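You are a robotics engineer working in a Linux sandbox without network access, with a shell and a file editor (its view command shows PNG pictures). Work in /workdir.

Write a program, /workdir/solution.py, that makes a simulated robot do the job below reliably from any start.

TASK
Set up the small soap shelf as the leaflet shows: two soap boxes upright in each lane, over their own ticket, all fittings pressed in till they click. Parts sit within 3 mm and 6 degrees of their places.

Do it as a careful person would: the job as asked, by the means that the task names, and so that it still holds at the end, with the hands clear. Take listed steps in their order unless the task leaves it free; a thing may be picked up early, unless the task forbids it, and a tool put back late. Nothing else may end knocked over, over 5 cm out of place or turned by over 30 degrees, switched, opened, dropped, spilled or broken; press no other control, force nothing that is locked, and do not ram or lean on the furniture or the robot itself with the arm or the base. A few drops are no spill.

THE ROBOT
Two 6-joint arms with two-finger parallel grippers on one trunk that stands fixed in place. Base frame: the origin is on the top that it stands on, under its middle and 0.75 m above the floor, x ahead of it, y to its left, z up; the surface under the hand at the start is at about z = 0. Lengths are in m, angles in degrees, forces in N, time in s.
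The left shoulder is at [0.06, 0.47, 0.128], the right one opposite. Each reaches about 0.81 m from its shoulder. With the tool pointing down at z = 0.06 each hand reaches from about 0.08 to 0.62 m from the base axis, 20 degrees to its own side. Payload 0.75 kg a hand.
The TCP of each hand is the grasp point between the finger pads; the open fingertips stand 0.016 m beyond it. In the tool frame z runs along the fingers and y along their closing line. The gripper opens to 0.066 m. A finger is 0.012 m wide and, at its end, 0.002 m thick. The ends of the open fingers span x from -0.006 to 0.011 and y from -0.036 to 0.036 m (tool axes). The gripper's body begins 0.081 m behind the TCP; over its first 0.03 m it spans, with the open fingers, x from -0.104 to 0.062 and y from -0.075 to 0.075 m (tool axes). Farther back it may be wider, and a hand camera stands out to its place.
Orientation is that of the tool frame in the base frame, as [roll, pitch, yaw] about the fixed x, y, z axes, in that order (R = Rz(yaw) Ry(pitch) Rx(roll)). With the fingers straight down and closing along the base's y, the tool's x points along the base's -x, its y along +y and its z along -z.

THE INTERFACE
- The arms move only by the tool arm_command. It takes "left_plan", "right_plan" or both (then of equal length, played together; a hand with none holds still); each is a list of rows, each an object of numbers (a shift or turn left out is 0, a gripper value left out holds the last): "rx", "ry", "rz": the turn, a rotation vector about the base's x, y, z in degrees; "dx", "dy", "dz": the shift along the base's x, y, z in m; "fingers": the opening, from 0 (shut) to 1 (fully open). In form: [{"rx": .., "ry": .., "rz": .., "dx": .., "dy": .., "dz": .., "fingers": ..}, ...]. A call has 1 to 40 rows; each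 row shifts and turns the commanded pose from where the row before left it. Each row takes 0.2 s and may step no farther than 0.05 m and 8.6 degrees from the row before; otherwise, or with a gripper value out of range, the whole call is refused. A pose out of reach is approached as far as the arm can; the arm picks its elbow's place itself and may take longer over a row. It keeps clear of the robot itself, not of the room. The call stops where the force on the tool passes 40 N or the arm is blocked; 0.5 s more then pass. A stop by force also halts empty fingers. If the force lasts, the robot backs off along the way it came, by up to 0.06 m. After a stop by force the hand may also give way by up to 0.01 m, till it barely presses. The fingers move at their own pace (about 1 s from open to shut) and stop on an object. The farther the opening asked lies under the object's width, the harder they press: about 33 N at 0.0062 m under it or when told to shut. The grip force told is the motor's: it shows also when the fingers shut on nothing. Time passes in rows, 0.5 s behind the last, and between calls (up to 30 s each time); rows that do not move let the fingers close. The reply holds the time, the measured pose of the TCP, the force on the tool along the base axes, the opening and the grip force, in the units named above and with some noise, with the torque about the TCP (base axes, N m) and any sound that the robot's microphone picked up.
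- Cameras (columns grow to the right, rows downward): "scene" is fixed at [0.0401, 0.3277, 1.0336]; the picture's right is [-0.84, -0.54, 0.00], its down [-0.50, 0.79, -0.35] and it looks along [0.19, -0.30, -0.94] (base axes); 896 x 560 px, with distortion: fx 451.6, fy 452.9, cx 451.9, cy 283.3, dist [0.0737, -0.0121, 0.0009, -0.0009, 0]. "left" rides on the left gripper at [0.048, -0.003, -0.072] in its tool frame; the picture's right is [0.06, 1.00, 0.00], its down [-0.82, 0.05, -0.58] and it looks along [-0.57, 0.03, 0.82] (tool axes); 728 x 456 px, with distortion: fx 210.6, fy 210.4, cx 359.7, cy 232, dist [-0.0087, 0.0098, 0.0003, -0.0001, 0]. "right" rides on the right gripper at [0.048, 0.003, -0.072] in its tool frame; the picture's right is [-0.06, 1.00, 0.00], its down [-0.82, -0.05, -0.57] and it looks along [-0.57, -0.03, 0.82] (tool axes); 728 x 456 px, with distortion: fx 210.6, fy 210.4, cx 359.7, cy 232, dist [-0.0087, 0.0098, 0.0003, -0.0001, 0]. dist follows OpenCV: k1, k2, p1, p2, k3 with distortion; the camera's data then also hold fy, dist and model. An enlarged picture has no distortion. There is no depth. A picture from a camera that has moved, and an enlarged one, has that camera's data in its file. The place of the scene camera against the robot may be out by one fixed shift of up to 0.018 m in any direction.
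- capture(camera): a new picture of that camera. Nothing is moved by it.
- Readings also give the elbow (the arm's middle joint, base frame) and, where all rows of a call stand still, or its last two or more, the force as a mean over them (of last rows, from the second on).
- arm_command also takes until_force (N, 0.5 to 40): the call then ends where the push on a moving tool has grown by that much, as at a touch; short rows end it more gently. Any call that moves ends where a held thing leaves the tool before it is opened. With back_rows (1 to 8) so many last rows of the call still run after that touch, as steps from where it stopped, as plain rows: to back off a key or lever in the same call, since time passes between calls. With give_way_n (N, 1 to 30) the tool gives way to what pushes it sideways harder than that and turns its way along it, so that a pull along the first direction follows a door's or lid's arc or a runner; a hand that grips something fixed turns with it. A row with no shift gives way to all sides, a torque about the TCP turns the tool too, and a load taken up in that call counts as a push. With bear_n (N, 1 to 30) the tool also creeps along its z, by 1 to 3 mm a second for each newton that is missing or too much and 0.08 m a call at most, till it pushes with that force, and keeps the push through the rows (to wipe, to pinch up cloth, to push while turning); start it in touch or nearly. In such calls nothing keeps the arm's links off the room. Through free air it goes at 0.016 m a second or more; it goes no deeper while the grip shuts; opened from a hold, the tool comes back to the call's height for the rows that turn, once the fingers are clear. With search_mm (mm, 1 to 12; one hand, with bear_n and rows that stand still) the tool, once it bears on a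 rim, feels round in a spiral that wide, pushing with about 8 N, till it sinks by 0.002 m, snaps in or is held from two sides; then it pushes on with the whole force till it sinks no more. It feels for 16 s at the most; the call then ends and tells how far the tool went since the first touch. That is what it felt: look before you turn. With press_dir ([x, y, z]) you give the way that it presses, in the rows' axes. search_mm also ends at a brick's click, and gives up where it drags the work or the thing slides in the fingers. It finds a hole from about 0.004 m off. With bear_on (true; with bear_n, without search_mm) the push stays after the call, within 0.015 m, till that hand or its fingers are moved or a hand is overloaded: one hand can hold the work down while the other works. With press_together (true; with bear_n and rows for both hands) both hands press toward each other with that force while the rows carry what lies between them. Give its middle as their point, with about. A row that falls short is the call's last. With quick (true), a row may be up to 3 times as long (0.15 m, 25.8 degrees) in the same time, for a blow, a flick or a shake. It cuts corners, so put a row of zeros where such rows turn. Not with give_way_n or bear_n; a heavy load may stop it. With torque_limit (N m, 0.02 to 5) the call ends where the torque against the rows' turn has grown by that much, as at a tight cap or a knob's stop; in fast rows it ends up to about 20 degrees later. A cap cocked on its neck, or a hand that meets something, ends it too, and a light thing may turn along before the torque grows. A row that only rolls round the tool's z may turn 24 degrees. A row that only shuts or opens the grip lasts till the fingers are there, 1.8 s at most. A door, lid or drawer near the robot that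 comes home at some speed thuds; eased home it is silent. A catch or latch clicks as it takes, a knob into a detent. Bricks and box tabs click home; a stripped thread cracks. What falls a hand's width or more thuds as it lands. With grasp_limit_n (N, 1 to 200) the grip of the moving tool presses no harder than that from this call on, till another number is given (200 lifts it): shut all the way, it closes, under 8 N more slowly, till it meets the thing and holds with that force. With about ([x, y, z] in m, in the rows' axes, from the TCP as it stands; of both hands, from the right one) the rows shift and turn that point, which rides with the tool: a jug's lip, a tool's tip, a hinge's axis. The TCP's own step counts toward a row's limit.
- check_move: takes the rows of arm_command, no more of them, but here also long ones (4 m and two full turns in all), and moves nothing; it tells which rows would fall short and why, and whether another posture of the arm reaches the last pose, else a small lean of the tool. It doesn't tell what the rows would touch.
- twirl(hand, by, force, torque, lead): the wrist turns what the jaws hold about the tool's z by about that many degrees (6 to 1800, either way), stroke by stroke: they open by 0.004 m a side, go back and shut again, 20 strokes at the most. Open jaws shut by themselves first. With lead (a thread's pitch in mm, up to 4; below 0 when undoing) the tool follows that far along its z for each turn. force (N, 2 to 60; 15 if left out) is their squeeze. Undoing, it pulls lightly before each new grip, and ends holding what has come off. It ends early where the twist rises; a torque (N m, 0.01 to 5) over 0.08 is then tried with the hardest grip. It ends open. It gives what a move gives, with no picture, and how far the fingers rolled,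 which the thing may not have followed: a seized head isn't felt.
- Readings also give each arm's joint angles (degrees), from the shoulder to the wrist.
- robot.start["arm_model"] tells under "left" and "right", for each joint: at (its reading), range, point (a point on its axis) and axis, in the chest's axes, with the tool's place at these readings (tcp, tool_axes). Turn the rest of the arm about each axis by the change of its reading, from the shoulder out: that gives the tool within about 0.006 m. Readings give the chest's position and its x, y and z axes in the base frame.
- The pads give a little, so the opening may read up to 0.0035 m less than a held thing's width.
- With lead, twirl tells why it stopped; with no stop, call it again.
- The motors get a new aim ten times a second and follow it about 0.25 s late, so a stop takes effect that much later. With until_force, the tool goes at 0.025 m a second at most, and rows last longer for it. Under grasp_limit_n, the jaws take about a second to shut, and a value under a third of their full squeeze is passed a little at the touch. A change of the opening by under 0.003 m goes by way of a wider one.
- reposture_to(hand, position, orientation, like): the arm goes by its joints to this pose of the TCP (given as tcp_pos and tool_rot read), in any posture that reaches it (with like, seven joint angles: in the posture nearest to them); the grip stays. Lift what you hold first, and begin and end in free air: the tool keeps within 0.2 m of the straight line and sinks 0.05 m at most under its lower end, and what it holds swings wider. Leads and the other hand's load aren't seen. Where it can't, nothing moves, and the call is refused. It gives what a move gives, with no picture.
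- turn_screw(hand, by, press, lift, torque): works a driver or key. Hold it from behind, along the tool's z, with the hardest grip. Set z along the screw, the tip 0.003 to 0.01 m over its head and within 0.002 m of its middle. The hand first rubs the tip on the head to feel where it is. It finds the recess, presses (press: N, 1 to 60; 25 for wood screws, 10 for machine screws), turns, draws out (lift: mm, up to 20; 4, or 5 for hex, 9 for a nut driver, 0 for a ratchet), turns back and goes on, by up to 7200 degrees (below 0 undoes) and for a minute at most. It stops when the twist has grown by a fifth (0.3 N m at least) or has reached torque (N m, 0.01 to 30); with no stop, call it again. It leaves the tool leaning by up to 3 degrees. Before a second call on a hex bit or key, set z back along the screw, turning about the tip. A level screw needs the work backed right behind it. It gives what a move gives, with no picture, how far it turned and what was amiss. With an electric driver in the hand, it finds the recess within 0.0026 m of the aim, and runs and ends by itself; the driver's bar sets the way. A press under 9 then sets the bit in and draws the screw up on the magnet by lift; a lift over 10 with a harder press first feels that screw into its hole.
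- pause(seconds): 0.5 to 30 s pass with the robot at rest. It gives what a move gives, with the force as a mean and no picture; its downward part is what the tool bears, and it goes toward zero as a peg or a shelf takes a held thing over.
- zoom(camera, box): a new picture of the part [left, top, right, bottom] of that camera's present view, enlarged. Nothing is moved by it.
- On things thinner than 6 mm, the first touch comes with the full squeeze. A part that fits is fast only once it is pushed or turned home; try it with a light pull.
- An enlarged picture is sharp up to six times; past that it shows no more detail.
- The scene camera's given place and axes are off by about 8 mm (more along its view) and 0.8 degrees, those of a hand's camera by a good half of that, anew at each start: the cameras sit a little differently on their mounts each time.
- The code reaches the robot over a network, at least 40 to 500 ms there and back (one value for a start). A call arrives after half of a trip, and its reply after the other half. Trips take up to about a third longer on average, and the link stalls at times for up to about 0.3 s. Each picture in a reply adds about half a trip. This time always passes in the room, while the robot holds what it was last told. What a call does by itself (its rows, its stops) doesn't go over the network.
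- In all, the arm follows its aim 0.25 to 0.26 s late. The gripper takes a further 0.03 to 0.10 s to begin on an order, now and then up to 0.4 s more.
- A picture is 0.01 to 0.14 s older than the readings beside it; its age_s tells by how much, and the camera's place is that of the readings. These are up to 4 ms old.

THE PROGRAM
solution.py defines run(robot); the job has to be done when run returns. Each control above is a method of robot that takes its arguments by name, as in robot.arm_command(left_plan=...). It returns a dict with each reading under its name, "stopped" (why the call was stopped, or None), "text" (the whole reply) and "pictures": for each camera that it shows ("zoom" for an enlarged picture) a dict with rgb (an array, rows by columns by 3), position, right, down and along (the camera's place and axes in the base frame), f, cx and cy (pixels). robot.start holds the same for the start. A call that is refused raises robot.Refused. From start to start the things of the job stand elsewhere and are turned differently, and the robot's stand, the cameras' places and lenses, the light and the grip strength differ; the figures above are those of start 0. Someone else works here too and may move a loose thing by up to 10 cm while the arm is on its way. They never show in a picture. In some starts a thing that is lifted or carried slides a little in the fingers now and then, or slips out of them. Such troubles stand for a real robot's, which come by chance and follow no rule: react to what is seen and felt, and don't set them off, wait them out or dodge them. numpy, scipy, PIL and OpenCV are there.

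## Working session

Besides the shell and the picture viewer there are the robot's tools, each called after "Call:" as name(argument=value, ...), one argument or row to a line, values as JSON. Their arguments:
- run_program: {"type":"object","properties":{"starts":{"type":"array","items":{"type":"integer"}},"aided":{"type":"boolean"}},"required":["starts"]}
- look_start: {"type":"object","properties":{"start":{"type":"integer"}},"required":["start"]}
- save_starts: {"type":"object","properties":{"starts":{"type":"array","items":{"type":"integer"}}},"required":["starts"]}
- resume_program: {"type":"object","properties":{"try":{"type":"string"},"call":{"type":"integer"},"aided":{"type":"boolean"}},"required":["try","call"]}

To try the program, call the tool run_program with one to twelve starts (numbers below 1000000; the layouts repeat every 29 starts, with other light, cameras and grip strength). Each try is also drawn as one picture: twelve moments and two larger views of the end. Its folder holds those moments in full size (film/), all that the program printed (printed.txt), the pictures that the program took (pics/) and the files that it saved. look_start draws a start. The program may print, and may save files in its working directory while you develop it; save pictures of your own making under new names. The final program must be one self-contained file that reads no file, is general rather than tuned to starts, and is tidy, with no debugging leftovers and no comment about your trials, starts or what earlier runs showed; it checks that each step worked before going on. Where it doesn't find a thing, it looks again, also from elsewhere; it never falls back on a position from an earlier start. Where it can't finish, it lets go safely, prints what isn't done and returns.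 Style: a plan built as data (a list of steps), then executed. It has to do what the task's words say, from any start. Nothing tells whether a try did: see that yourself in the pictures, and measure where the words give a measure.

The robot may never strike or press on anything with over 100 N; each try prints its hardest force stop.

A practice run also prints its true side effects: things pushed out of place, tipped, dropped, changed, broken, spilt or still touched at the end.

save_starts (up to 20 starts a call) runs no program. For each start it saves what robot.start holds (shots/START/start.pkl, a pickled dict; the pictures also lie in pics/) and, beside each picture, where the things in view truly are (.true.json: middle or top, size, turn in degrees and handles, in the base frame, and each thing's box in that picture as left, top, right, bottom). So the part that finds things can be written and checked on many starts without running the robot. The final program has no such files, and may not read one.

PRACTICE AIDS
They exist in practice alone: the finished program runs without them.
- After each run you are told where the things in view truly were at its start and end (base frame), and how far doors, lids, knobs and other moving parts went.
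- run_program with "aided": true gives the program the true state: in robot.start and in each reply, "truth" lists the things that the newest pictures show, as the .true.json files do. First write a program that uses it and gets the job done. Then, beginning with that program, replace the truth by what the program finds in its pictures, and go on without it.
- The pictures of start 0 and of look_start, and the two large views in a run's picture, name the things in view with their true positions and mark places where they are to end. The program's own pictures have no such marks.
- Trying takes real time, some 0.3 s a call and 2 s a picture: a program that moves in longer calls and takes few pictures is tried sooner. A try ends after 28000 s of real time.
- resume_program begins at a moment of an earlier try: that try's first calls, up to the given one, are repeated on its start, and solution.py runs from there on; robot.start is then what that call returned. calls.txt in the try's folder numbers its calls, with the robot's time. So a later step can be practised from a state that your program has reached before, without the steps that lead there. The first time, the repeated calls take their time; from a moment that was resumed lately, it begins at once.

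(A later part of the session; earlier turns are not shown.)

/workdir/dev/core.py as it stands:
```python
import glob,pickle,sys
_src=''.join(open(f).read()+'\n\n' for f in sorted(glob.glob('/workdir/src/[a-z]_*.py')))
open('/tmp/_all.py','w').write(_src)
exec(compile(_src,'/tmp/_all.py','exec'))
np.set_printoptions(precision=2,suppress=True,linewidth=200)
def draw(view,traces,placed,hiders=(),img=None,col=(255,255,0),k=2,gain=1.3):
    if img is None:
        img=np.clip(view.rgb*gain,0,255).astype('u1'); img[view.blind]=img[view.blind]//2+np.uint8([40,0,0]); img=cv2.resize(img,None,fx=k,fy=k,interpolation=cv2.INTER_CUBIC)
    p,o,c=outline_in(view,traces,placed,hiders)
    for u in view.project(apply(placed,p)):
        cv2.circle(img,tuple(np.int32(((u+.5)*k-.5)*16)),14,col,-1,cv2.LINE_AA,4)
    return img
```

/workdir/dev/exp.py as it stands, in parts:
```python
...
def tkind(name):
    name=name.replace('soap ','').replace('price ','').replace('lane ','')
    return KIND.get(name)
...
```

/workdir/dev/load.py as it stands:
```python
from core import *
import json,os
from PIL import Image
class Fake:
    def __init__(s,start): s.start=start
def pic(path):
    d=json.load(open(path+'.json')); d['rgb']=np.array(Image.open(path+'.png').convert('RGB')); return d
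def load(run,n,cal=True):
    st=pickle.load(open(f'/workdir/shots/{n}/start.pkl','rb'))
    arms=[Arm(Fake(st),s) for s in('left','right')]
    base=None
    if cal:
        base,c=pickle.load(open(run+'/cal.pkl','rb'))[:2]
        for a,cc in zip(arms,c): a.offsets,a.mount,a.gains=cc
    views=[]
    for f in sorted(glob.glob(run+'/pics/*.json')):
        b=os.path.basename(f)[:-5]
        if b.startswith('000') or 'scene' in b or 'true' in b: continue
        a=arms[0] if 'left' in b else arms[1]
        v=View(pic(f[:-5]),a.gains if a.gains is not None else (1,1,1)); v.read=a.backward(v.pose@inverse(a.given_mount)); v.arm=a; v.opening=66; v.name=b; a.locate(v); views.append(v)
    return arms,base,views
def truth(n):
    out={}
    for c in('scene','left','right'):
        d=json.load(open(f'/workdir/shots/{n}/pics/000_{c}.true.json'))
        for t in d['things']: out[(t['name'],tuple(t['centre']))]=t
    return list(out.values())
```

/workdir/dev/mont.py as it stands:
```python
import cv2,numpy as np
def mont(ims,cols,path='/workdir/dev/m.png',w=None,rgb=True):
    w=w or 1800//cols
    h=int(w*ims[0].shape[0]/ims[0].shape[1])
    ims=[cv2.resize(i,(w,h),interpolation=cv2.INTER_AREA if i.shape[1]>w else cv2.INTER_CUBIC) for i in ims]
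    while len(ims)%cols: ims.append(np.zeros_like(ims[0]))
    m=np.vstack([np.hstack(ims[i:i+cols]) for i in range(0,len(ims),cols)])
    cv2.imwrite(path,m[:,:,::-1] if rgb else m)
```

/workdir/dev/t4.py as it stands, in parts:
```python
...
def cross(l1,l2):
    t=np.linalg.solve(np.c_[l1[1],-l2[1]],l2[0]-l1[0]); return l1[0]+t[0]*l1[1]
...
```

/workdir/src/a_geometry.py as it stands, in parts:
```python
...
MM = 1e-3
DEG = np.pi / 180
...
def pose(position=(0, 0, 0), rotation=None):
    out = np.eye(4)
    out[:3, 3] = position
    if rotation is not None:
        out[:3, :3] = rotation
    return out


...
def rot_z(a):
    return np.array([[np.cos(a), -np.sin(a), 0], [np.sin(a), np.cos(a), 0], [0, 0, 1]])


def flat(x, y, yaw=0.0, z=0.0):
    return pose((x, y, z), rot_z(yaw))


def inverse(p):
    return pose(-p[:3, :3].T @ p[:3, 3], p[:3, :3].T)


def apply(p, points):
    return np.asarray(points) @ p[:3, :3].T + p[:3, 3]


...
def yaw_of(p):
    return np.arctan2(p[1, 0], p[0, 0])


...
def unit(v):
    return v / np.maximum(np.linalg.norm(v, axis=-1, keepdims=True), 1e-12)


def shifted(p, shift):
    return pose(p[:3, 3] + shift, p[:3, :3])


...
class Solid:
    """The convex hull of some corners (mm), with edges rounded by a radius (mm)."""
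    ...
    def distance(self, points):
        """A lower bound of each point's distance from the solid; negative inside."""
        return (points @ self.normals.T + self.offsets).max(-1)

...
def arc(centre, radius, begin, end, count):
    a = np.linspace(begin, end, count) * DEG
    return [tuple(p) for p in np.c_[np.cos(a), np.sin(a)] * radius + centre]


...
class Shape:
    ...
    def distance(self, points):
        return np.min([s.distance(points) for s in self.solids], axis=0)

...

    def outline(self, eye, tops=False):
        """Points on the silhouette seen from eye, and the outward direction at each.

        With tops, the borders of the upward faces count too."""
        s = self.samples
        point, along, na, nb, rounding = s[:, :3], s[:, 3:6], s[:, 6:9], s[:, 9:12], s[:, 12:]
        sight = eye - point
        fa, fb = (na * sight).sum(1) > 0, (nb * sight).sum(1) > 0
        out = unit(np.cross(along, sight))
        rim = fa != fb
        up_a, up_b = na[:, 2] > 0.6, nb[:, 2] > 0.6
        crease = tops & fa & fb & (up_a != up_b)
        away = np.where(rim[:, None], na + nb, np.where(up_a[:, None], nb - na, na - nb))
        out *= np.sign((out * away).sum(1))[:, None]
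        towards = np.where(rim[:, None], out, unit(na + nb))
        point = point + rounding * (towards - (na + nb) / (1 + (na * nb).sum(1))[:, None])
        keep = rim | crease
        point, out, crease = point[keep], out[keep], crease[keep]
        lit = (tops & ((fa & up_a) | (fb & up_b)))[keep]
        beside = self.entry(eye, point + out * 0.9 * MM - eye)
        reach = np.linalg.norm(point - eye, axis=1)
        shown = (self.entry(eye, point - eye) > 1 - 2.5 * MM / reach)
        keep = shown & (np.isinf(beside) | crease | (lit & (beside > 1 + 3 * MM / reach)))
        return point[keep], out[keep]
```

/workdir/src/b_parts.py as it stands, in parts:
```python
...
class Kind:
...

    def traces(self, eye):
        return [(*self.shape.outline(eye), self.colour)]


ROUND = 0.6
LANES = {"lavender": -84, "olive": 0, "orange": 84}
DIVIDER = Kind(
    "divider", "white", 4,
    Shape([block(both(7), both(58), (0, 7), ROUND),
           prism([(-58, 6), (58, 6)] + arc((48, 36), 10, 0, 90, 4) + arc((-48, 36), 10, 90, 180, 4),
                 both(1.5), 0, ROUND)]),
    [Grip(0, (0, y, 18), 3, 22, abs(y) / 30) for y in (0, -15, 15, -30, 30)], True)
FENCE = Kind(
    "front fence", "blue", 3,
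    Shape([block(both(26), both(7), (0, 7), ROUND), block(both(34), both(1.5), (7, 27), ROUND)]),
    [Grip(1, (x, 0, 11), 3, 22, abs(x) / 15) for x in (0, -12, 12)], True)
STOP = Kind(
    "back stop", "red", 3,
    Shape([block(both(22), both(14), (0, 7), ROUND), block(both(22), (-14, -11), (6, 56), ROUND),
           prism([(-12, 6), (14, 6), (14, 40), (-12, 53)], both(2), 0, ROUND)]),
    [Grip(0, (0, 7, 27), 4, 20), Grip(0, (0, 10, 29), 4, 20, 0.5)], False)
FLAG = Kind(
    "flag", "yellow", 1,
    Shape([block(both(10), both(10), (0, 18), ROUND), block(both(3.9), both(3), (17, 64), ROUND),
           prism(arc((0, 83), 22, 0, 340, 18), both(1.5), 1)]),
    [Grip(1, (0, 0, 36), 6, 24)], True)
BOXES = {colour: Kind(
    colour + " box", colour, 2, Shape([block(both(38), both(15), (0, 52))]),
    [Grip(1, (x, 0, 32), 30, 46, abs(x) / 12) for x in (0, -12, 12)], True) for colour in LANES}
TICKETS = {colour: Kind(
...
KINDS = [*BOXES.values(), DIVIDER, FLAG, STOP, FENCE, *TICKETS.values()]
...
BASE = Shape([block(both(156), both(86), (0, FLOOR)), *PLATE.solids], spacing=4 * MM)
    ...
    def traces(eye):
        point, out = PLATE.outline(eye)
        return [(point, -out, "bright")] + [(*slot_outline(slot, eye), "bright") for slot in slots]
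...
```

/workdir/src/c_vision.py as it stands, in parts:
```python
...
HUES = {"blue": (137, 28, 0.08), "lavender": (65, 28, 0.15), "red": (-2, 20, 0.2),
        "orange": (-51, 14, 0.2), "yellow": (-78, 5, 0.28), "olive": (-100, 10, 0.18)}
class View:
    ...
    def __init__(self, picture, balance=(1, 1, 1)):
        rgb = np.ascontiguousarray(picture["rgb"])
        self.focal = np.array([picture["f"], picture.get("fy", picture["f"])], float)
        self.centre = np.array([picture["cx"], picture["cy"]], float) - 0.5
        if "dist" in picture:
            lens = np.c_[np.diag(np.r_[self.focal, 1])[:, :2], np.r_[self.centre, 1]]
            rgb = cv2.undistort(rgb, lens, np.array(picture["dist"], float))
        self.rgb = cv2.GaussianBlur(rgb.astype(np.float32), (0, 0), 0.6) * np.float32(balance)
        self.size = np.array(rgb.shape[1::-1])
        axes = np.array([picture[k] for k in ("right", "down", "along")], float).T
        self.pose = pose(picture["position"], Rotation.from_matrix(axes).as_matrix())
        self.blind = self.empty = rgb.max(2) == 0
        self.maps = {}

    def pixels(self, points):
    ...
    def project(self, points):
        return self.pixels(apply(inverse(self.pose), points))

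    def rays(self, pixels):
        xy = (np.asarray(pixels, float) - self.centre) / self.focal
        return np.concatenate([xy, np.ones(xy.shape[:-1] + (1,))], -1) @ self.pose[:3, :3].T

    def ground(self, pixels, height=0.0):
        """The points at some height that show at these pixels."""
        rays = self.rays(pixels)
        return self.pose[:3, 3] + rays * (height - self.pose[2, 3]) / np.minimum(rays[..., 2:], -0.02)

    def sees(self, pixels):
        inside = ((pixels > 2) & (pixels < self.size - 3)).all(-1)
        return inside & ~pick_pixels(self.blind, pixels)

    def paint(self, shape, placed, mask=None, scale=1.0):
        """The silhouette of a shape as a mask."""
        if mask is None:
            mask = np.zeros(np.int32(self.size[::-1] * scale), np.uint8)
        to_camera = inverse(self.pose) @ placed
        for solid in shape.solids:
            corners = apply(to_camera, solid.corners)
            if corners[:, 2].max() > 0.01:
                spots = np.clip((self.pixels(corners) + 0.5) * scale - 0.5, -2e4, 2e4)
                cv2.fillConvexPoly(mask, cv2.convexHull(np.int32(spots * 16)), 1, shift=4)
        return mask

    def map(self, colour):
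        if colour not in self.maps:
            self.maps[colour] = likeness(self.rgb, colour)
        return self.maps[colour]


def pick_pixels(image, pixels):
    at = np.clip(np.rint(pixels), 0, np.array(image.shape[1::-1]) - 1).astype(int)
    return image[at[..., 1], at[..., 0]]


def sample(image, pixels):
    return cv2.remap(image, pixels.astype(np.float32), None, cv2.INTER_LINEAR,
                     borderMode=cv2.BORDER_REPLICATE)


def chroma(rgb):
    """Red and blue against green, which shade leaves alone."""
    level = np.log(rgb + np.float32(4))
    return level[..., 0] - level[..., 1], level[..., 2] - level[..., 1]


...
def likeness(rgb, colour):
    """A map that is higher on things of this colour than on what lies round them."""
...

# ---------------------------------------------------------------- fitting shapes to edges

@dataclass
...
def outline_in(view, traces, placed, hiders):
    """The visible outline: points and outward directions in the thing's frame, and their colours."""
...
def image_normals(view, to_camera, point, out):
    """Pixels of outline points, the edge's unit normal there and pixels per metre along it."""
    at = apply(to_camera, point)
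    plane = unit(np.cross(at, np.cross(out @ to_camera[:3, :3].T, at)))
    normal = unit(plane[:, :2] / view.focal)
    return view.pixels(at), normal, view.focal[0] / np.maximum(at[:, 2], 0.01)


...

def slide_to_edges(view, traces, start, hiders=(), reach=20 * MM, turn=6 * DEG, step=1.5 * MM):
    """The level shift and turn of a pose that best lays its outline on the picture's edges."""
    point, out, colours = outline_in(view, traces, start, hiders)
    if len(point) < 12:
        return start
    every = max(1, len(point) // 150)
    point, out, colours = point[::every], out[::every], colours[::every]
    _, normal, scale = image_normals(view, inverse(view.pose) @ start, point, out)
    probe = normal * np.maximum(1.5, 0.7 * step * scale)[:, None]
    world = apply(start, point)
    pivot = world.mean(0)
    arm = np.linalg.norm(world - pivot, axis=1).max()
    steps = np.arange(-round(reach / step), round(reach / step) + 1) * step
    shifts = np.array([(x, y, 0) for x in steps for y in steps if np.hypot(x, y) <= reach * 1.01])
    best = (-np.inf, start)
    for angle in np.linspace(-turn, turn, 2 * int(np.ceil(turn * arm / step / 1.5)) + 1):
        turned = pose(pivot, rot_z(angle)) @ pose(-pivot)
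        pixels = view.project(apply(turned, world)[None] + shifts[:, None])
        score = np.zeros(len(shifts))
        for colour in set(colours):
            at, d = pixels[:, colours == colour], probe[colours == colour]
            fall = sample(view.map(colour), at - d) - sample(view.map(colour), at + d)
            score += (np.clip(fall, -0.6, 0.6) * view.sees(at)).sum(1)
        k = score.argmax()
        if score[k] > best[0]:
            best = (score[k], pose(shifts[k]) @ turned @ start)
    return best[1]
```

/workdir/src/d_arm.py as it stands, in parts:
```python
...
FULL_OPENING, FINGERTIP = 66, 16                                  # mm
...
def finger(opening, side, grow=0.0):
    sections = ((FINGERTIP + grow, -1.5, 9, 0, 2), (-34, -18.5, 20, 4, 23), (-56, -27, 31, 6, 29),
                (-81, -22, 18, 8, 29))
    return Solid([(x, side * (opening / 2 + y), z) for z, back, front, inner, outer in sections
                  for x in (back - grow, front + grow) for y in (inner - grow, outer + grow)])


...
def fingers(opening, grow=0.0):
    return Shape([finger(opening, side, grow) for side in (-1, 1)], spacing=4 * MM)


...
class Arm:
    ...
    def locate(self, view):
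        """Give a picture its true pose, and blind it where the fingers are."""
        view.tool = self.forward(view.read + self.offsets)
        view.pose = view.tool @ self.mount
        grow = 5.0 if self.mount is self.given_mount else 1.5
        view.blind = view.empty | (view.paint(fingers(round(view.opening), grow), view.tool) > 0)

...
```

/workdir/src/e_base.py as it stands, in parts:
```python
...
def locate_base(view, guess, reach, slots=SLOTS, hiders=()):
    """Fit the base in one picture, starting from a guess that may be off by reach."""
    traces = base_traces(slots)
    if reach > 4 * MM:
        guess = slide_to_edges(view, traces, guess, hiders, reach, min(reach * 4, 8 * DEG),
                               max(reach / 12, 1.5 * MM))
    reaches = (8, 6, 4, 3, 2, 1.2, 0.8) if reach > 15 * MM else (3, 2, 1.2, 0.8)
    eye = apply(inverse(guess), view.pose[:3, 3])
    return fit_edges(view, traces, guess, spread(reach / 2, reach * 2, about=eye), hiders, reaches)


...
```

View /workdir/dev/m.png

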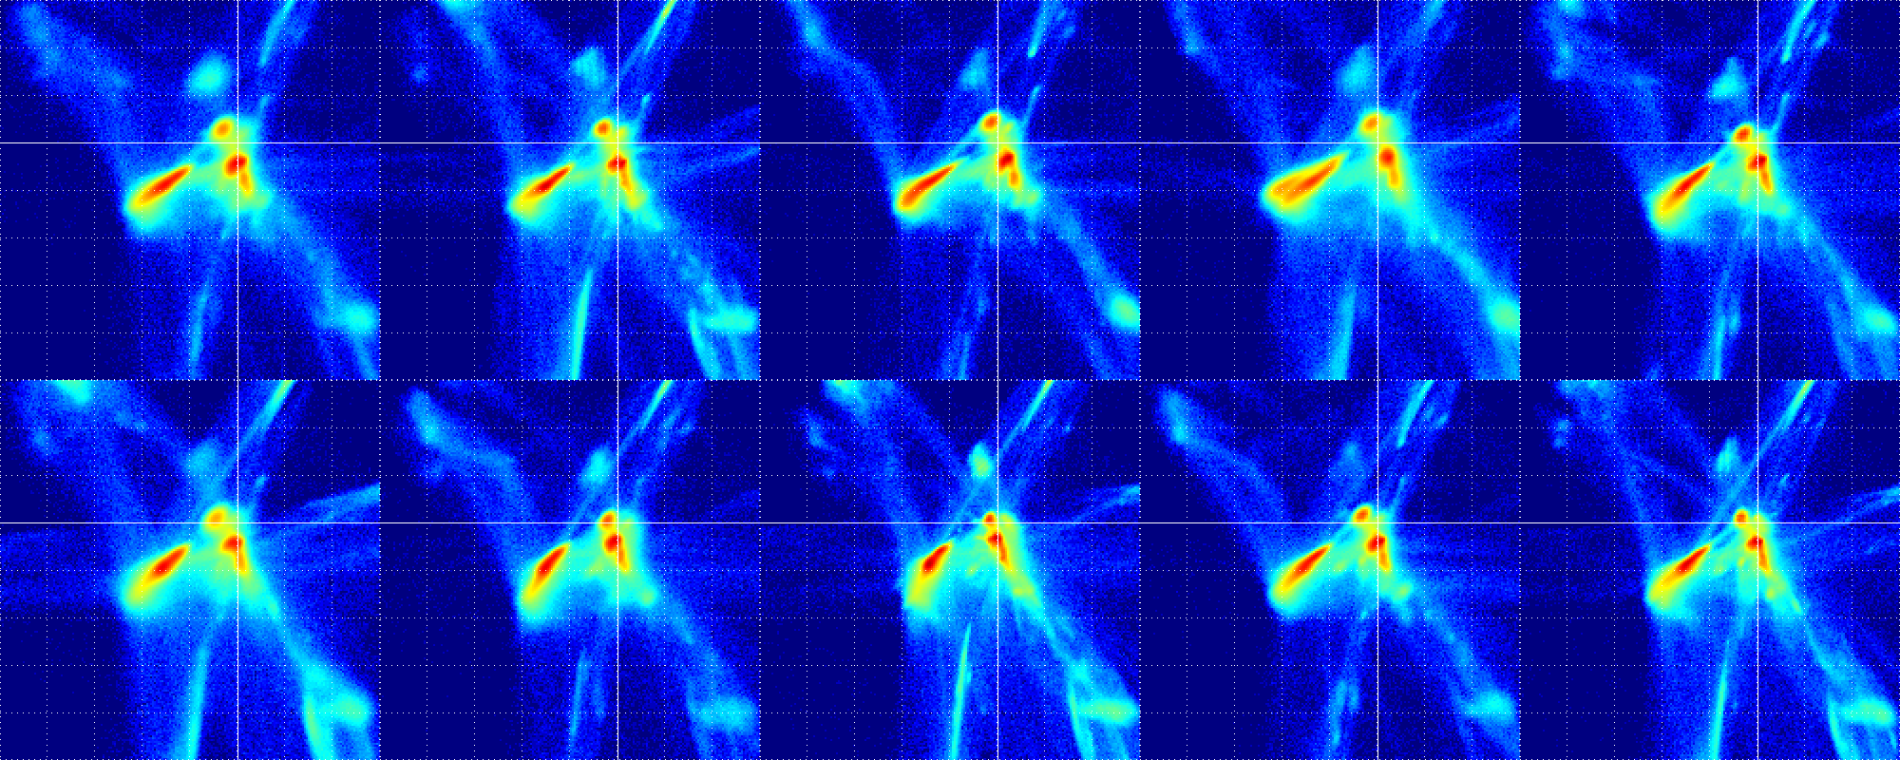

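```bash
cd /workdir; python3 - <<'E'
s=open('src/a_geometry.py').read()
s=s.replace('''    def outline(self, eye, tops=False):''','''    @functools.cached_property
    def rests(self):
        """The poses in which it can lie on the table, the upright one first."""
        low, high = self.corners.min(0), self.corners.max(0)
        cells = np.stack(np.meshgrid(*(np.arange(a + MM / 2, b, MM) for a, b in zip(low, high))), -1)
        cells = cells.reshape(-1, 3)
        centre = cells[self.distance(cells) < 0].mean(0)
        hull, found = Solid(self.corners / MM), []
        for down, offset in sorted(zip(hull.normals, hull.offsets), key=lambda face: face[0][2]):
            height = -offset - down @ centre
            across = unit(np.cross(down, np.eye(3)[np.abs(down).argmin()]))
            axes = np.array([across, np.cross(across, down), -down])
            foot = centre + down * height + np.array(arc((0, 0), 0.2 * height, 0, 315, 8)) @ axes[:2]
            if hull.distance(foot).max() < 0.05 * MM:
                found.append(pose(-axes @ (centre + down * height), axes) if found else np.eye(4))
        return found

    def outline(self, eye, tops=False):''')
open('src/a_geometry.py','w').write(s)

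s=open('src/b_parts.py').read()
s=s.replace('''    def traces(self, eye):
        return [(*self.shape.outline(eye), self.colour)]
''','''    def traces(self, eye):
        return [(*self.shape.outline(eye), self.colour)]

    @functools.cached_property
    def rests(self):
        """The ways in which it can lie that look different."""
        found = []
        for rest in self.shape.rests:
            up = rest[2, :3]
            twins = [up * (-1, -1, 1)] * self.two_faced + [-up] * (len(self.shape.corners) == 8)
            if not any(np.allclose(twin, other[2, :3], atol=0.01) for twin in twins for other in found):
                found.append(rest)
        return found


@dataclass(eq=False)
class Thing:
    kind: Kind
    pose: np.ndarray
    fitted: bool = False    # whether it is in its place on the shelf

    @property
    def body(self):
        return self.kind.shape, self.pose

    @property
    def middle(self):
        return apply(self.pose, self.kind.shape.middle)
''')
open('src/b_parts.py','w').write(s)

s=open('src/c_vision.py').read()
s=s.replace('''    def paint(self, shape, placed, mask=None, scale=1.0):
        """The silhouette of a shape as a mask."""
        if mask is None:
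            mask = np.zeros(np.int32(self.size[::-1] * scale), np.uint8)
        to_camera = inverse(self.pose) @ placed
        for solid in shape.solids:
            corners = apply(to_camera, solid.corners)
            if corners[:, 2].max() > 0.01:
                spots = np.clip((self.pixels(corners) + 0.5) * scale - 0.5, -2e4, 2e4)
                cv2.fillConvexPoly(mask, cv2.convexHull(np.int32(spots * 16)), 1, shift=4)
        return mask
''','''    def paint(self, bodies, corner=(0, 0), size=None, scale=1.0):
        """The silhouette of some placed shapes, as a mask of the picture or of a window in it."""
        mask = np.zeros((self.size if size is None else size)[::-1], np.uint8)
        for shape, placed in bodies:
            to_camera = inverse(self.pose) @ placed
            for solid in shape.solids:
                corners = apply(to_camera, solid.corners)
                if corners[:, 2].max() > 0.01:
                    spots = np.clip((self.pixels(corners) + 0.5 - corner) * scale - 0.5, -2e4, 2e4)
                    cv2.fillConvexPoly(mask, cv2.convexHull(np.int32(spots * 16)), 1, shift=4)
        return mask
''')
s=s.replace('''        return self.maps[colour]
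''','''        return self.maps[colour]

    def mask(self, colour):
        if colour not in self.masks:
            self.masks[colour] = coloured(self.rgb, colour)
        return self.masks[colour] & ~self.blind
''')
s=s.replace("        self.maps = {}\n","        self.maps, self.masks = {}, {}\n")
s=s.replace('''# ---------------------------------------------------------------- fitting shapes to edges
''','''def coloured(rgb, colour):
    """The pixels that have this colour."""
    if colour in HUES:
        return likeness(rgb, colour) > 0.4
    red, blue = chroma(rgb)
    if colour == "table":
        return (red < -0.075) & (red > -0.33) & (abs(blue - 0.6 * red) < 0.075)
    return (abs(red) < 0.07) & (abs(blue + 0.07) < 0.075) & (rgb[..., 1] > 75)


def grown(mask, pixels):
    return cv2.dilate(np.uint8(mask), np.ones((2 * pixels + 1,) * 2, np.uint8)) > 0


# ---------------------------------------------------------------- fitting shapes to edges
''')
i=s.index('def slide_to_edges')
s=s[:i]+'''def slide_to_edges(views, traces, start, hiders=(), reach=20 * MM, turn=6 * DEG, step=1.5 * MM):
    """The level shift and turn of a pose that best lays its outline on the pictures' edges."""
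    probes = []
    for view in views:
        point, out, colours = outline_in(view, traces, start, hiders)
        every = len(point) * len(views) // 300 + 1
        for colour in set(colours[::every]):
            own = np.flatnonzero(colours[::every] == colour) * every
            _, normal, scale = image_normals(view, inverse(view.pose) @ start, point[own], out[own])
            probes.append((view, view.map(colour), apply(start, point[own]),
                           normal * np.maximum(1.5, 0.7 * step * scale)[:, None]))
    if not probes:
        return start
    points = np.vstack([probe[2] for probe in probes])
    pivot = points.mean(0)
    arm = np.linalg.norm(points - pivot, axis=1).max()
    steps = np.arange(-round(reach / step), round(reach / step) + 1) * step
    shifts = np.array([(x, y, 0) for x in steps for y in steps if np.hypot(x, y) <= reach * 1.01])
    best = (-np.inf, start)
    for angle in np.linspace(-turn, turn, 2 * int(np.ceil(turn * arm / step / 1.5)) + 1):
        turned = pose(pivot, rot_z(angle)) @ pose(-pivot)
        score = np.zeros(len(shifts))
        for view, levels, world, across in probes:
            at = view.project(apply(turned, world)[None] + shifts[:, None])
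            fall = sample(levels, at - across) - sample(levels, at + across)
            score += (np.clip(fall, -0.6, 0.6) * view.sees(at)).sum(1)
        k = score.argmax()
        if score[k] > best[0]:
            best = (score[k], pose(shifts[k]) @ turned @ start)
    return best[1]
'''
open('src/c_vision.py','w').write(s)
s=open('src/d_arm.py').read()
s=s.replace("(view.paint(fingers(round(view.opening), grow), view.tool) > 0)","(view.paint([(fingers(round(view.opening), grow), view.tool)]) > 0)")
s=s.replace('''    sections = ((FINGERTIP + grow, -1.5, 9, 0, 2), (-34, -18.5, 20, 4, 23), (-56, -27, 31, 6, 29),
                (-81, -22, 18, 8, 29))''','''    sections = ((FINGERTIP + grow, -1.5, 9, 0, 2), (-34, -18.5, 20, 4, 23), (-56, -27, 24, 6, 29),
                (-81, -22, 18, 8, 29))''')
open('src/d_arm.py','w').write(s)
s=open('src/e_base.py').read()
s=s.replace("slide_to_edges(view, traces","slide_to_edges([view], traces")
open('src/e_base.py','w').write(s)
E
cat > src/f_find.py <<'E'
# ---------------------------------------------------------------- finding loose parts

def nearest_views(views, point, count=8):
    """The pictures that show a point from nearest."""
    near = sorted((view for view in views if view.sees(view.project(point))),
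                  key=lambda view: np.linalg.norm(view.pose[:3, 3] - point))
    return [view for view in near[:count] if np.linalg.norm(view.pose[:3, 3] - point) < 0.55]


def blobs(view, colour, known):
    """Patches of a colour that the known bodies don't explain, each with how promising it is."""
    unknown = ~grown(view.paint(known), 3)
    patch = cv2.morphologyEx(np.uint8(view.mask(colour) & unknown), cv2.MORPH_CLOSE, np.ones((3, 3)))
    count, labels, stats, centres = cv2.connectedComponentsWithStats(patch)
    for k in np.flatnonzero(stats[1:, 4] > 25) + 1:
        at = view.ground(centres[k], 0.02)
        far = np.linalg.norm(at - view.pose[:3, 3])
        pixel = far / view.focal[0] * view.rays(centres[k]).dot(view.rays(centres[k])) ** -0.75
        if far < 0.5 and 1e-4 < stats[k, 4] * pixel ** 2 < 0.012:
            blob = labels == k
            round_it = view.mask("table")[grown(blob, 5) & ~grown(blob, 2)].mean()
            if round_it > 0.25:
                yield round_it - 2 * far, view, blob, centres[k]


def guesses(view, blob, centre, kinds, count=4):
    """The things whose silhouettes fit a blob best."""
    x, y, wide, high = cv2.boundingRect(np.uint8(blob))
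    half = int(0.9 * max(wide, high)) + 6
    corner, scale = np.int32(centre) - half, 32 / half
    window = np.array([[scale, 0, 0], [0, scale, 0]]) - np.c_[np.zeros((2, 2)), (corner - 0.5) * scale + 0.5]
    own, table = (cv2.warpAffine(np.float32(m), window, (64, 64)) for m in (blob, view.mask("table")))
    found = []
    for kind in kinds:
        for rest in kind.rests:
            middle = apply(rest, kind.shape.middle)
            at = view.ground(centre, middle[2])
            options = []
            for yaw in np.arange(0, 180 if kind.two_faced and rest is kind.rests[0] else 360, 12) * DEG:
                placed = flat(*at[:2], yaw) @ pose(middle * (-1, -1, 0)) @ rest
                shade = np.float32(view.paint([(kind.shape, placed)], corner, (64, 64), scale))
                hit, miss = (cv2.matchTemplate(np.pad(m, 10), shade, cv2.TM_CCORR) for m in (own, table))
                overlap = hit / (own.sum() + 0.7 * miss + 0.3 * (shade.sum() - hit))
                row, column = np.unravel_index(overlap.argmax(), overlap.shape)
                moved = view.ground(centre + (np.array([column, row]) - 10) / scale, middle[2]) - at
                options.append((overlap.max(), Thing(kind, shifted(placed, moved))))
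            values = np.array([value for value, _ in options])
            peaks = (values >= np.roll(values, 1)) & (values >= np.roll(values, -1))
            found += [(value + 0.08 * (rest is kind.rests[0]), thing)
                      for (value, thing), peak in zip(options, peaks) if peak and value > 0.45]
    return [thing for _, thing in sorted(found, key=lambda item: -item[0])[:count]]


def agreement(views, thing, known):
    """How well the pictures bear a thing out, from 0 to 1."""
    scores, weights = [], []
    for view in views:
        pixels = view.project(apply(thing.pose, thing.kind.shape.corners))
        low, high = (np.clip(np.int32(p), 0, view.size) for p in (pixels.min(0) - 12, pixels.max(0) + 12))
        if (high - low).min() < 4:
            continue
        window = np.s_[low[1]:high[1], low[0]:high[0]]
        far = np.linalg.norm(thing.middle - view.pose[:3, 3])
        in_front = [(shape, placed) for shape, placed in known if shape is not BASE
                    and np.linalg.norm(placed[:3, 3] - thing.middle) < 0.2]
        shown = ~view.blind[window] & ~grown(view.paint(in_front, low, high - low), 1)
        shade = view.paint([thing.body], low, high - low) > 0
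        step = int(np.clip(MM * view.focal[0] / far, 1, 3))
        inside, ring = shade & shown, grown(shade, 4 * step) & ~grown(shade, step) & shown
        own, table = view.mask(thing.kind.colour)[window], view.mask("table")[window]
        if inside.sum() > 20:
            hit, miss = (own & inside).sum(), (table & inside).sum()
            scores.append(hit / (hit + miss + 0.3 * (inside.sum() - hit - miss) + 1.5 * (own & ring).sum()))
            weights.append(inside.sum() / shade.sum() / far)
    return np.dot(scores, weights) / (sum(weights) + 0.5)


def find_things(views, kinds, known, least=0.6):
    """The loose things of these kinds that the pictures show, besides the known bodies."""
    found = []
    for colour in dict.fromkeys(kind.colour for kind in kinds):
        own = [kind for kind in kinds if kind.colour == colour]
        bodies = known + [thing.body for _, thing in found]
        patches = [patch for view in views for patch in blobs(view, colour, bodies)]
        for _, view, blob, centre in sorted(patches, key=lambda patch: -patch[0])[:40]:
            bodies = known + [thing.body for _, thing in found]
            if grown(view.paint(bodies), 3)[blob].mean() > 0.5:
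                continue
            tried = []
            for thing in guesses(view, blob, centre, own):
                near = nearest_views(views, thing.middle)
                if agreement(near, thing, bodies) > 0.25:
                    thing.pose = slide_to_edges(near, thing.kind.traces, thing.pose, (), 7 * MM, 14 * DEG)
                    tried.append((agreement(near, thing, bodies) + 0.03 * (thing.pose[2, 2] > 0.99), thing))
            if tried and max(score for score, _ in tried) > least:
                found.append(max(tried, key=lambda item: item[0]))
    return sorted(found, key=lambda item: -item[0])
E
cat > dev/t8.py <<'E'
from load import *
from exp import tkind
import time
for k in KINDS[2:7]+[KINDS[-1]]: print(k.name,[r[2,:3] for r in k.rests])
for n in map(int,sys.argv[1:]):
    arms,base,views=load(f'/workdir/runs/010_start{n}',n)
    t=time.process_time(); F=find_things(views,KINDS,[(BASE,base)],.45); print(n,len(F),'cpu',time.process_time()-t)
    T=[t for t in truth(n) if tkind(t['name'])]
    for s,th in sorted(F,key=lambda i:i[1].kind.name):
        m=min(T,key=lambda t:np.linalg.norm(t['centre']-th.middle)); d=(th.middle-m['centre'])/MM
        e=np.linalg.norm(d)<25
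        if e: m['got']=1
        print(f'  {th.kind.name:16s}{s:.2f}',th.middle,f'up {th.pose[2,2]:.2f}',*((d.round(0),round((yaw_of(th.pose)/DEG-m['yaw']+180)%360-180) if not th.kind.two_faced else round((yaw_of(th.pose)/DEG-m['yaw']+90)%180-90),'' if tkind(m['name']) is th.kind else 'WRONG') if e else ()))
    print('  missed',[(t['name'],t['centre']) for t in T if 'got' not in t])
E
cd dev; python3 t8.py 0 2
```

```text
orange box [array([0., 0., 1.]), array([1., 0., 0.]), array([-0.,  1., -0.])]
divider [array([0., 0., 1.]), array([ 0.99, -0.  , -0.14])]
flag [array([0., 0., 1.]), array([ 0.99, -0.  ,  0.14]), array([ 0. ,  1. , -0.1])]
back stop [array([0., 0., 1.]), array([1., 0., 0.]), array([-0.,  1., -0.]), array([-0., -1., -0.]), array([-1., -0., -0.])]
front fence [array([0., 0., 1.]), array([-0.  ,  0.96, -0.27])]
orange ticket [array([0., 0., 1.]), array([1., 0., 0.]), array([-0., -1., -0.]), array([-1., -0., -0.]), array([-0.  ,  0.89, -0.45])]
0 27 cpu 16.152121965
  back stop       0.98 [0.33 0.44 0.03] up 1.00
  back stop       0.94 [0.16 0.34 0.01] up 0.00 [ 6. -2.  0.] -1 
  back stop       0.93 [0.11 0.3  0.03] up 1.00 [ 5. -2.  0.] 1 
  back stop       0.71 [ 0.34 -0.52  0.03] up 1.00
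  back stop       0.54 [ 0.25 -0.6   0.03] up 1.00
  back stop       0.50 [ 0.25 -0.52  0.03] up 1.00
  divider         0.92 [0.15 0.12 0.02] up 1.00 [ 3. -3.  0.] -1 
  divider         0.90 [0.3  0.22 0.02] up 1.00 [ 3. -4.  0.] -1 
  divider         0.89 [0.33 0.34 0.02] up 1.00 [ 5. -4.  0.] -1 
  divider         0.89 [0.43 0.24 0.02] up 1.00 [ 5. -7.  0.] 0 
  flag            0.93 [ 0.46 -0.13  0.05] up 1.00
  flag            0.57 [ 0.34 -0.59  0.05] up 1.00
  front fence     0.98 [0.52 0.38 0.01] up 1.00
  front fence     0.97 [0.58 0.31 0.01] up 1.00 [ 5. -7. -1.] -1 
  front fence     0.94 [0.21 0.3  0.01] up 1.00 [ 6. -2. -1.] -1 
  front fence     0.64 [ 0.43 -0.69  0.01] up -0.27
  front fence     0.53 [ 0.45 -0.53  0.01] up 1.00
  lavender box    0.94 [ 0.29 -0.38  0.03] up 1.00 [-2. -4.  0.] -2 
  lavender box    0.92 [ 0.27 -0.29  0.03] up 1.00 [-0. -5.  0.] -3 
  lavender ticket 0.96 [0.46 0.12 0.02] up 1.00 [ 3. -6. -1.] 0 
  olive box       0.91 [ 0.4  -0.24  0.03] up 1.00 [-1. -6.  0.] 1 
  olive box       0.91 [ 0.18 -0.24  0.03] up 1.00 [-2. -2. -0.] -1 
  olive ticket    0.87 [ 0.56 -0.27  0.02] up 1.00
  olive ticket    0.61 [ 0.42 -0.24  0.  ] up -0.45
  orange box      0.98 [ 0.4  -0.39  0.03] up 1.00 [-3. -6.  0.] 0 
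  orange box      0.96 [ 0.13 -0.    0.03] up 1.00 [ 1. -1. -0.] 1 
  orange ticket   0.99 [0.46 0.02 0.02] up 1.00
  missed []
2 29 cpu 17.230295525
  back stop       0.99 [0.2  0.24 0.03] up 1.00
  back stop       0.98 [0.55 0.47 0.03] up 1.00 [-8.  4.  0.] 0 
  back stop       0.98 [0.55 0.32 0.03] up 1.00 [-9.  5.  0.] 2 
  back stop       0.67 [ 0.39 -0.47  0.03] up 1.00
  back stop       0.55 [ 0.31 -0.54  0.03] up 1.00
  back stop       0.53 [ 0.3  -0.47  0.03] up 1.00
  back stop       0.51 [ 0.3  -0.62  0.03] up 1.00
  divider         0.91 [0.36 0.38 0.02] up 1.00 [-9.  5.  0.] 1 
  divider         0.89 [0.25 0.41 0.02] up 1.00 [-11.   5.   0.] 0 
  divider         0.87 [0.42 0.46 0.02] up 1.00 [-8.  4.  0.] 1 
  divider         0.86 [0.13 0.27 0.02] up 1.00 [-7.  4.  0.] -1 
  divider         0.62 [ 0.65 -0.17  0.02] up 1.00
  flag            0.88 [ 0.35 -0.27  0.05] up 1.00
  flag            0.55 [ 0.4  -0.53  0.05] up 1.00
  front fence     0.97 [0.47 0.03 0.01] up 1.00 [-7.  3. -1.] 2 
  front fence     0.96 [0.61 0.39 0.01] up 1.00 [-10.   5.  -1.] 1 
  front fence     0.92 [0.32 0.52 0.01] up 1.00
  front fence     0.73 [ 0.5  -0.41  0.01] up -0.27
  lavender box    0.97 [ 0.36 -0.39  0.03] up 1.00 [-6.  4.  0.] -1 
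  lavender box    0.91 [ 0.46 -0.24  0.03] up 1.00 [-6.  3.  0.] 0 
  lavender ticket 0.96 [0.42 0.26 0.02] up 1.00 [-7.  4. -1.] -2 
  olive box       0.93 [ 0.58 -0.27  0.03] up 1.00 [-7.  4.  0.] 0 
  olive box       0.92 [ 0.39 -0.15  0.03] up 1.00 [-5.  4.  0.] -1 
  olive ticket    0.87 [ 0.28 -0.16  0.02] up 1.00
  orange box      0.95 [ 0.21 -0.24  0.03] up 1.00 [-5.  3.  0.] 0 
  orange box      0.95 [ 0.25 -0.32  0.03] up 1.00 [-5.  3.  0.] -2 
  orange box      0.75 [ 0.33 -0.72  0.01] up 0.00
  orange ticket   0.99 [0.47 0.12 0.02] up 1.00
  orange ticket   0.59 [ 0.47 -0.71  0.02] up 1.00
  missed []
```

```bash
cd /workdir/dev; cat > t8.py <<'E'
from load import *
from exp import tkind
import time
for run in sys.argv[1:]:
    n=int(run.split('start')[1]); arms,base,views=load('/workdir/runs/'+run,n)
    t=time.process_time(); F=find_things(views,KINDS,[(BASE,base)],.45); cpu=time.process_time()-t
    T=[t for t in truth(n%29) if tkind(t['name'])]; acc=[];rej=[]
    for s,th in F: (acc if sum(o.kind is th.kind for _,o in acc)<th.kind.count else rej).append((s,th))
    D=[]
    for s,th in acc:
        m=min(T,key=lambda t:np.linalg.norm(t['centre']-th.middle)); d=(th.middle-m['centre'])/MM
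        if np.linalg.norm(d)<25:
            m['got']=1; p=180 if th.kind.two_faced else 360; D.append([*d[:2],(yaw_of(th.pose)/DEG-m['yaw']+p/2)%p-p/2])
            if tkind(m['name']) is not th.kind: print('WRONG',m)
    print(run,len(acc),'cpu %.0f'%cpu,'lowest',[(th.kind.name,round(s,2)) for s,th in acc[-2:]],'rej',[(th.kind.name,round(s,2)) for s,th in rej[:2]],'lying',[th.kind.name for _,th in acc if th.pose[2,2]<.99],'mean',np.mean(D,0),'max',abs(np.array(D)-np.mean(D,0)).max(0),'missed',[(t['name'],t['centre']) for t in T if 'got' not in t])
    pickle.dump([(th.kind.name,th.pose) for _,th in acc],open('/workdir/runs/'+run+'/things.pkl','wb'))
E
python3 t8.py 010_start9 010_start16 010_start0 & python3 t8.py 010_start17 010_start2; wait
```

```text
010_start17 20 cpu 19 lowest [('divider', np.float64(0.89)), ('olive box', np.float64(0.88))] rej [('divider', np.float64(0.78)), ('orange box', np.float64(0.78))] lying [] mean [2.33 2.58 0.13] max [3.21 1.48 1.46] missed []
010_start2 20 cpu 17 lowest [('olive ticket', np.float64(0.87)), ('divider', np.float64(0.86))] rej [('orange box', np.float64(0.75)), ('front fence', np.float64(0.73))] lying [] mean [-7.3   3.95  0.1 ] max [3.35 1.26 1.9 ] missed []
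010_start9 20 cpu 18 lowest [('divider', np.float64(0.8)), ('olive ticket', np.float64(0.79))] rej [('divider', np.float64(0.77)), ('divider', np.float64(0.69))] lying ['divider'] mean [0.1  1.15 0.34] max [2.91 6.79 1.86] missed [('lane divider', [0.336, 0.451, 0.023])]
010_start16 20 cpu 18 lowest [('divider', np.float64(0.87)), ('divider', np.float64(0.75))] rej [('divider', np.float64(0.73)), ('orange box', np.float64(0.73))] lying [] mean [ 2.16 -0.61 -0.32] max [21.72  6.06  1.68] missed []
010_start0 20 cpu 16 lowest [('divider', np.float64(0.89)), ('olive ticket', np.float64(0.87))] rej [('back stop', np.float64(0.71)), ('front fence', np.float64(0.64))] lying ['back stop'] mean [ 2.28 -3.98 -0.52] max [5.51 3.5  2.15] missed []
```

```bash
cd /workdir/dev; cat > t9.py <<'E'
from load import *
from mont import mont
ims=[]
for run in sys.argv[1:]:
    n=int(run.split('start')[1]); arms,base,views=load('/workdir/runs/'+run,n)
    F=find_things(views,[DIVIDER],[(BASE,base)],.45)
    print([(round(s,2),th.middle,round(th.pose[2,2],2)) for s,th in F]); print([t['centre'] for t in truth(n) if 'divider' in t['name']])
    for s,th in F[3:5]:
        for v in nearest_views(views,th.middle)[:4]:
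            im=np.clip(v.rgb*1.1,0,255).astype('u1'); m=v.mask('white'); im[m]=im[m]//2+np.uint8([100,0,100]); m=v.mask('table'); im[m]=im[m]//2+np.uint8([0,90,0])
            im=draw(v,th.kind.traces,th.pose,img=cv2.resize(im,None,fx=2,fy=2)); c=np.int32(v.project(th.middle)*2)
            ims.append(cv2.getRectSubPix(im,(400,300),tuple(map(float,c))))
mont(ims,4,w=400)
E
python3 t9.py 010_start9 010_start16 010_start17
```

```text
[(np.float64(0.93), array([0.51, 0.49, 0.02]), np.float64(1.0)), (np.float64(0.91), array([0.22, 0.15, 0.02]), np.float64(1.0)), (np.float64(0.86), array([0.23, 0.38, 0.02]), np.float64(1.0)), (np.float64(0.8), array([0.58, 0.31, 0.  ]), np.float64(-0.14)), (np.float64(0.77), array([0.35, 0.46, 0.02]), np.float64(1.0)), (np.float64(0.69), array([0.57, 0.  , 0.02]), np.float64(1.0))]
[[0.236, 0.381, 0.023], [0.217, 0.151, 0.023], [0.336, 0.451, 0.023], [0.513, 0.49, 0.023]]
[(np.float64(0.94), array([0.17, 0.16, 0.02]), np.float64(1.0)), (np.float64(0.9), array([0.44, 0.29, 0.02]), np.float64(1.0)), (np.float64(0.87), array([0.29, 0.5 , 0.02]), np.float64(1.0)), (np.float64(0.75), array([0.54, 0.53, 0.02]), np.float64(1.0)), (np.float64(0.73), array([ 0.56, -0.11,  0.02]), np.float64(1.0))]
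[[0.17, 0.162, 0.023], [0.436, 0.292, 0.023], [0.291, 0.503, 0.023], [0.518, 0.535, 0.023]]
[(np.float64(0.93), array([0.31, 0.32, 0.02]), np.float64(1.0)), (np.float64(0.91), array([0.43, 0.4 , 0.02]), np.float64(1.0)), (np.float64(0.9), array([0.25, 0.22, 0.02]), np.float64(1.0)), (np.float64(0.89), array([0.28, 0.36, 0.02]), np.float64(1.0)), (np.float64(0.78), array([0.56, 0.22, 0.02]), np.float64(1.0)), (np.float64(0.69), array([ 0.56, -0.1 ,  0.02]), np.float64(1.0))]
[[0.246, 0.223, 0.023], [0.306, 0.319, 0.023], [0.277, 0.358, 0.023], [0.429, 0.399, 0.023]]
```

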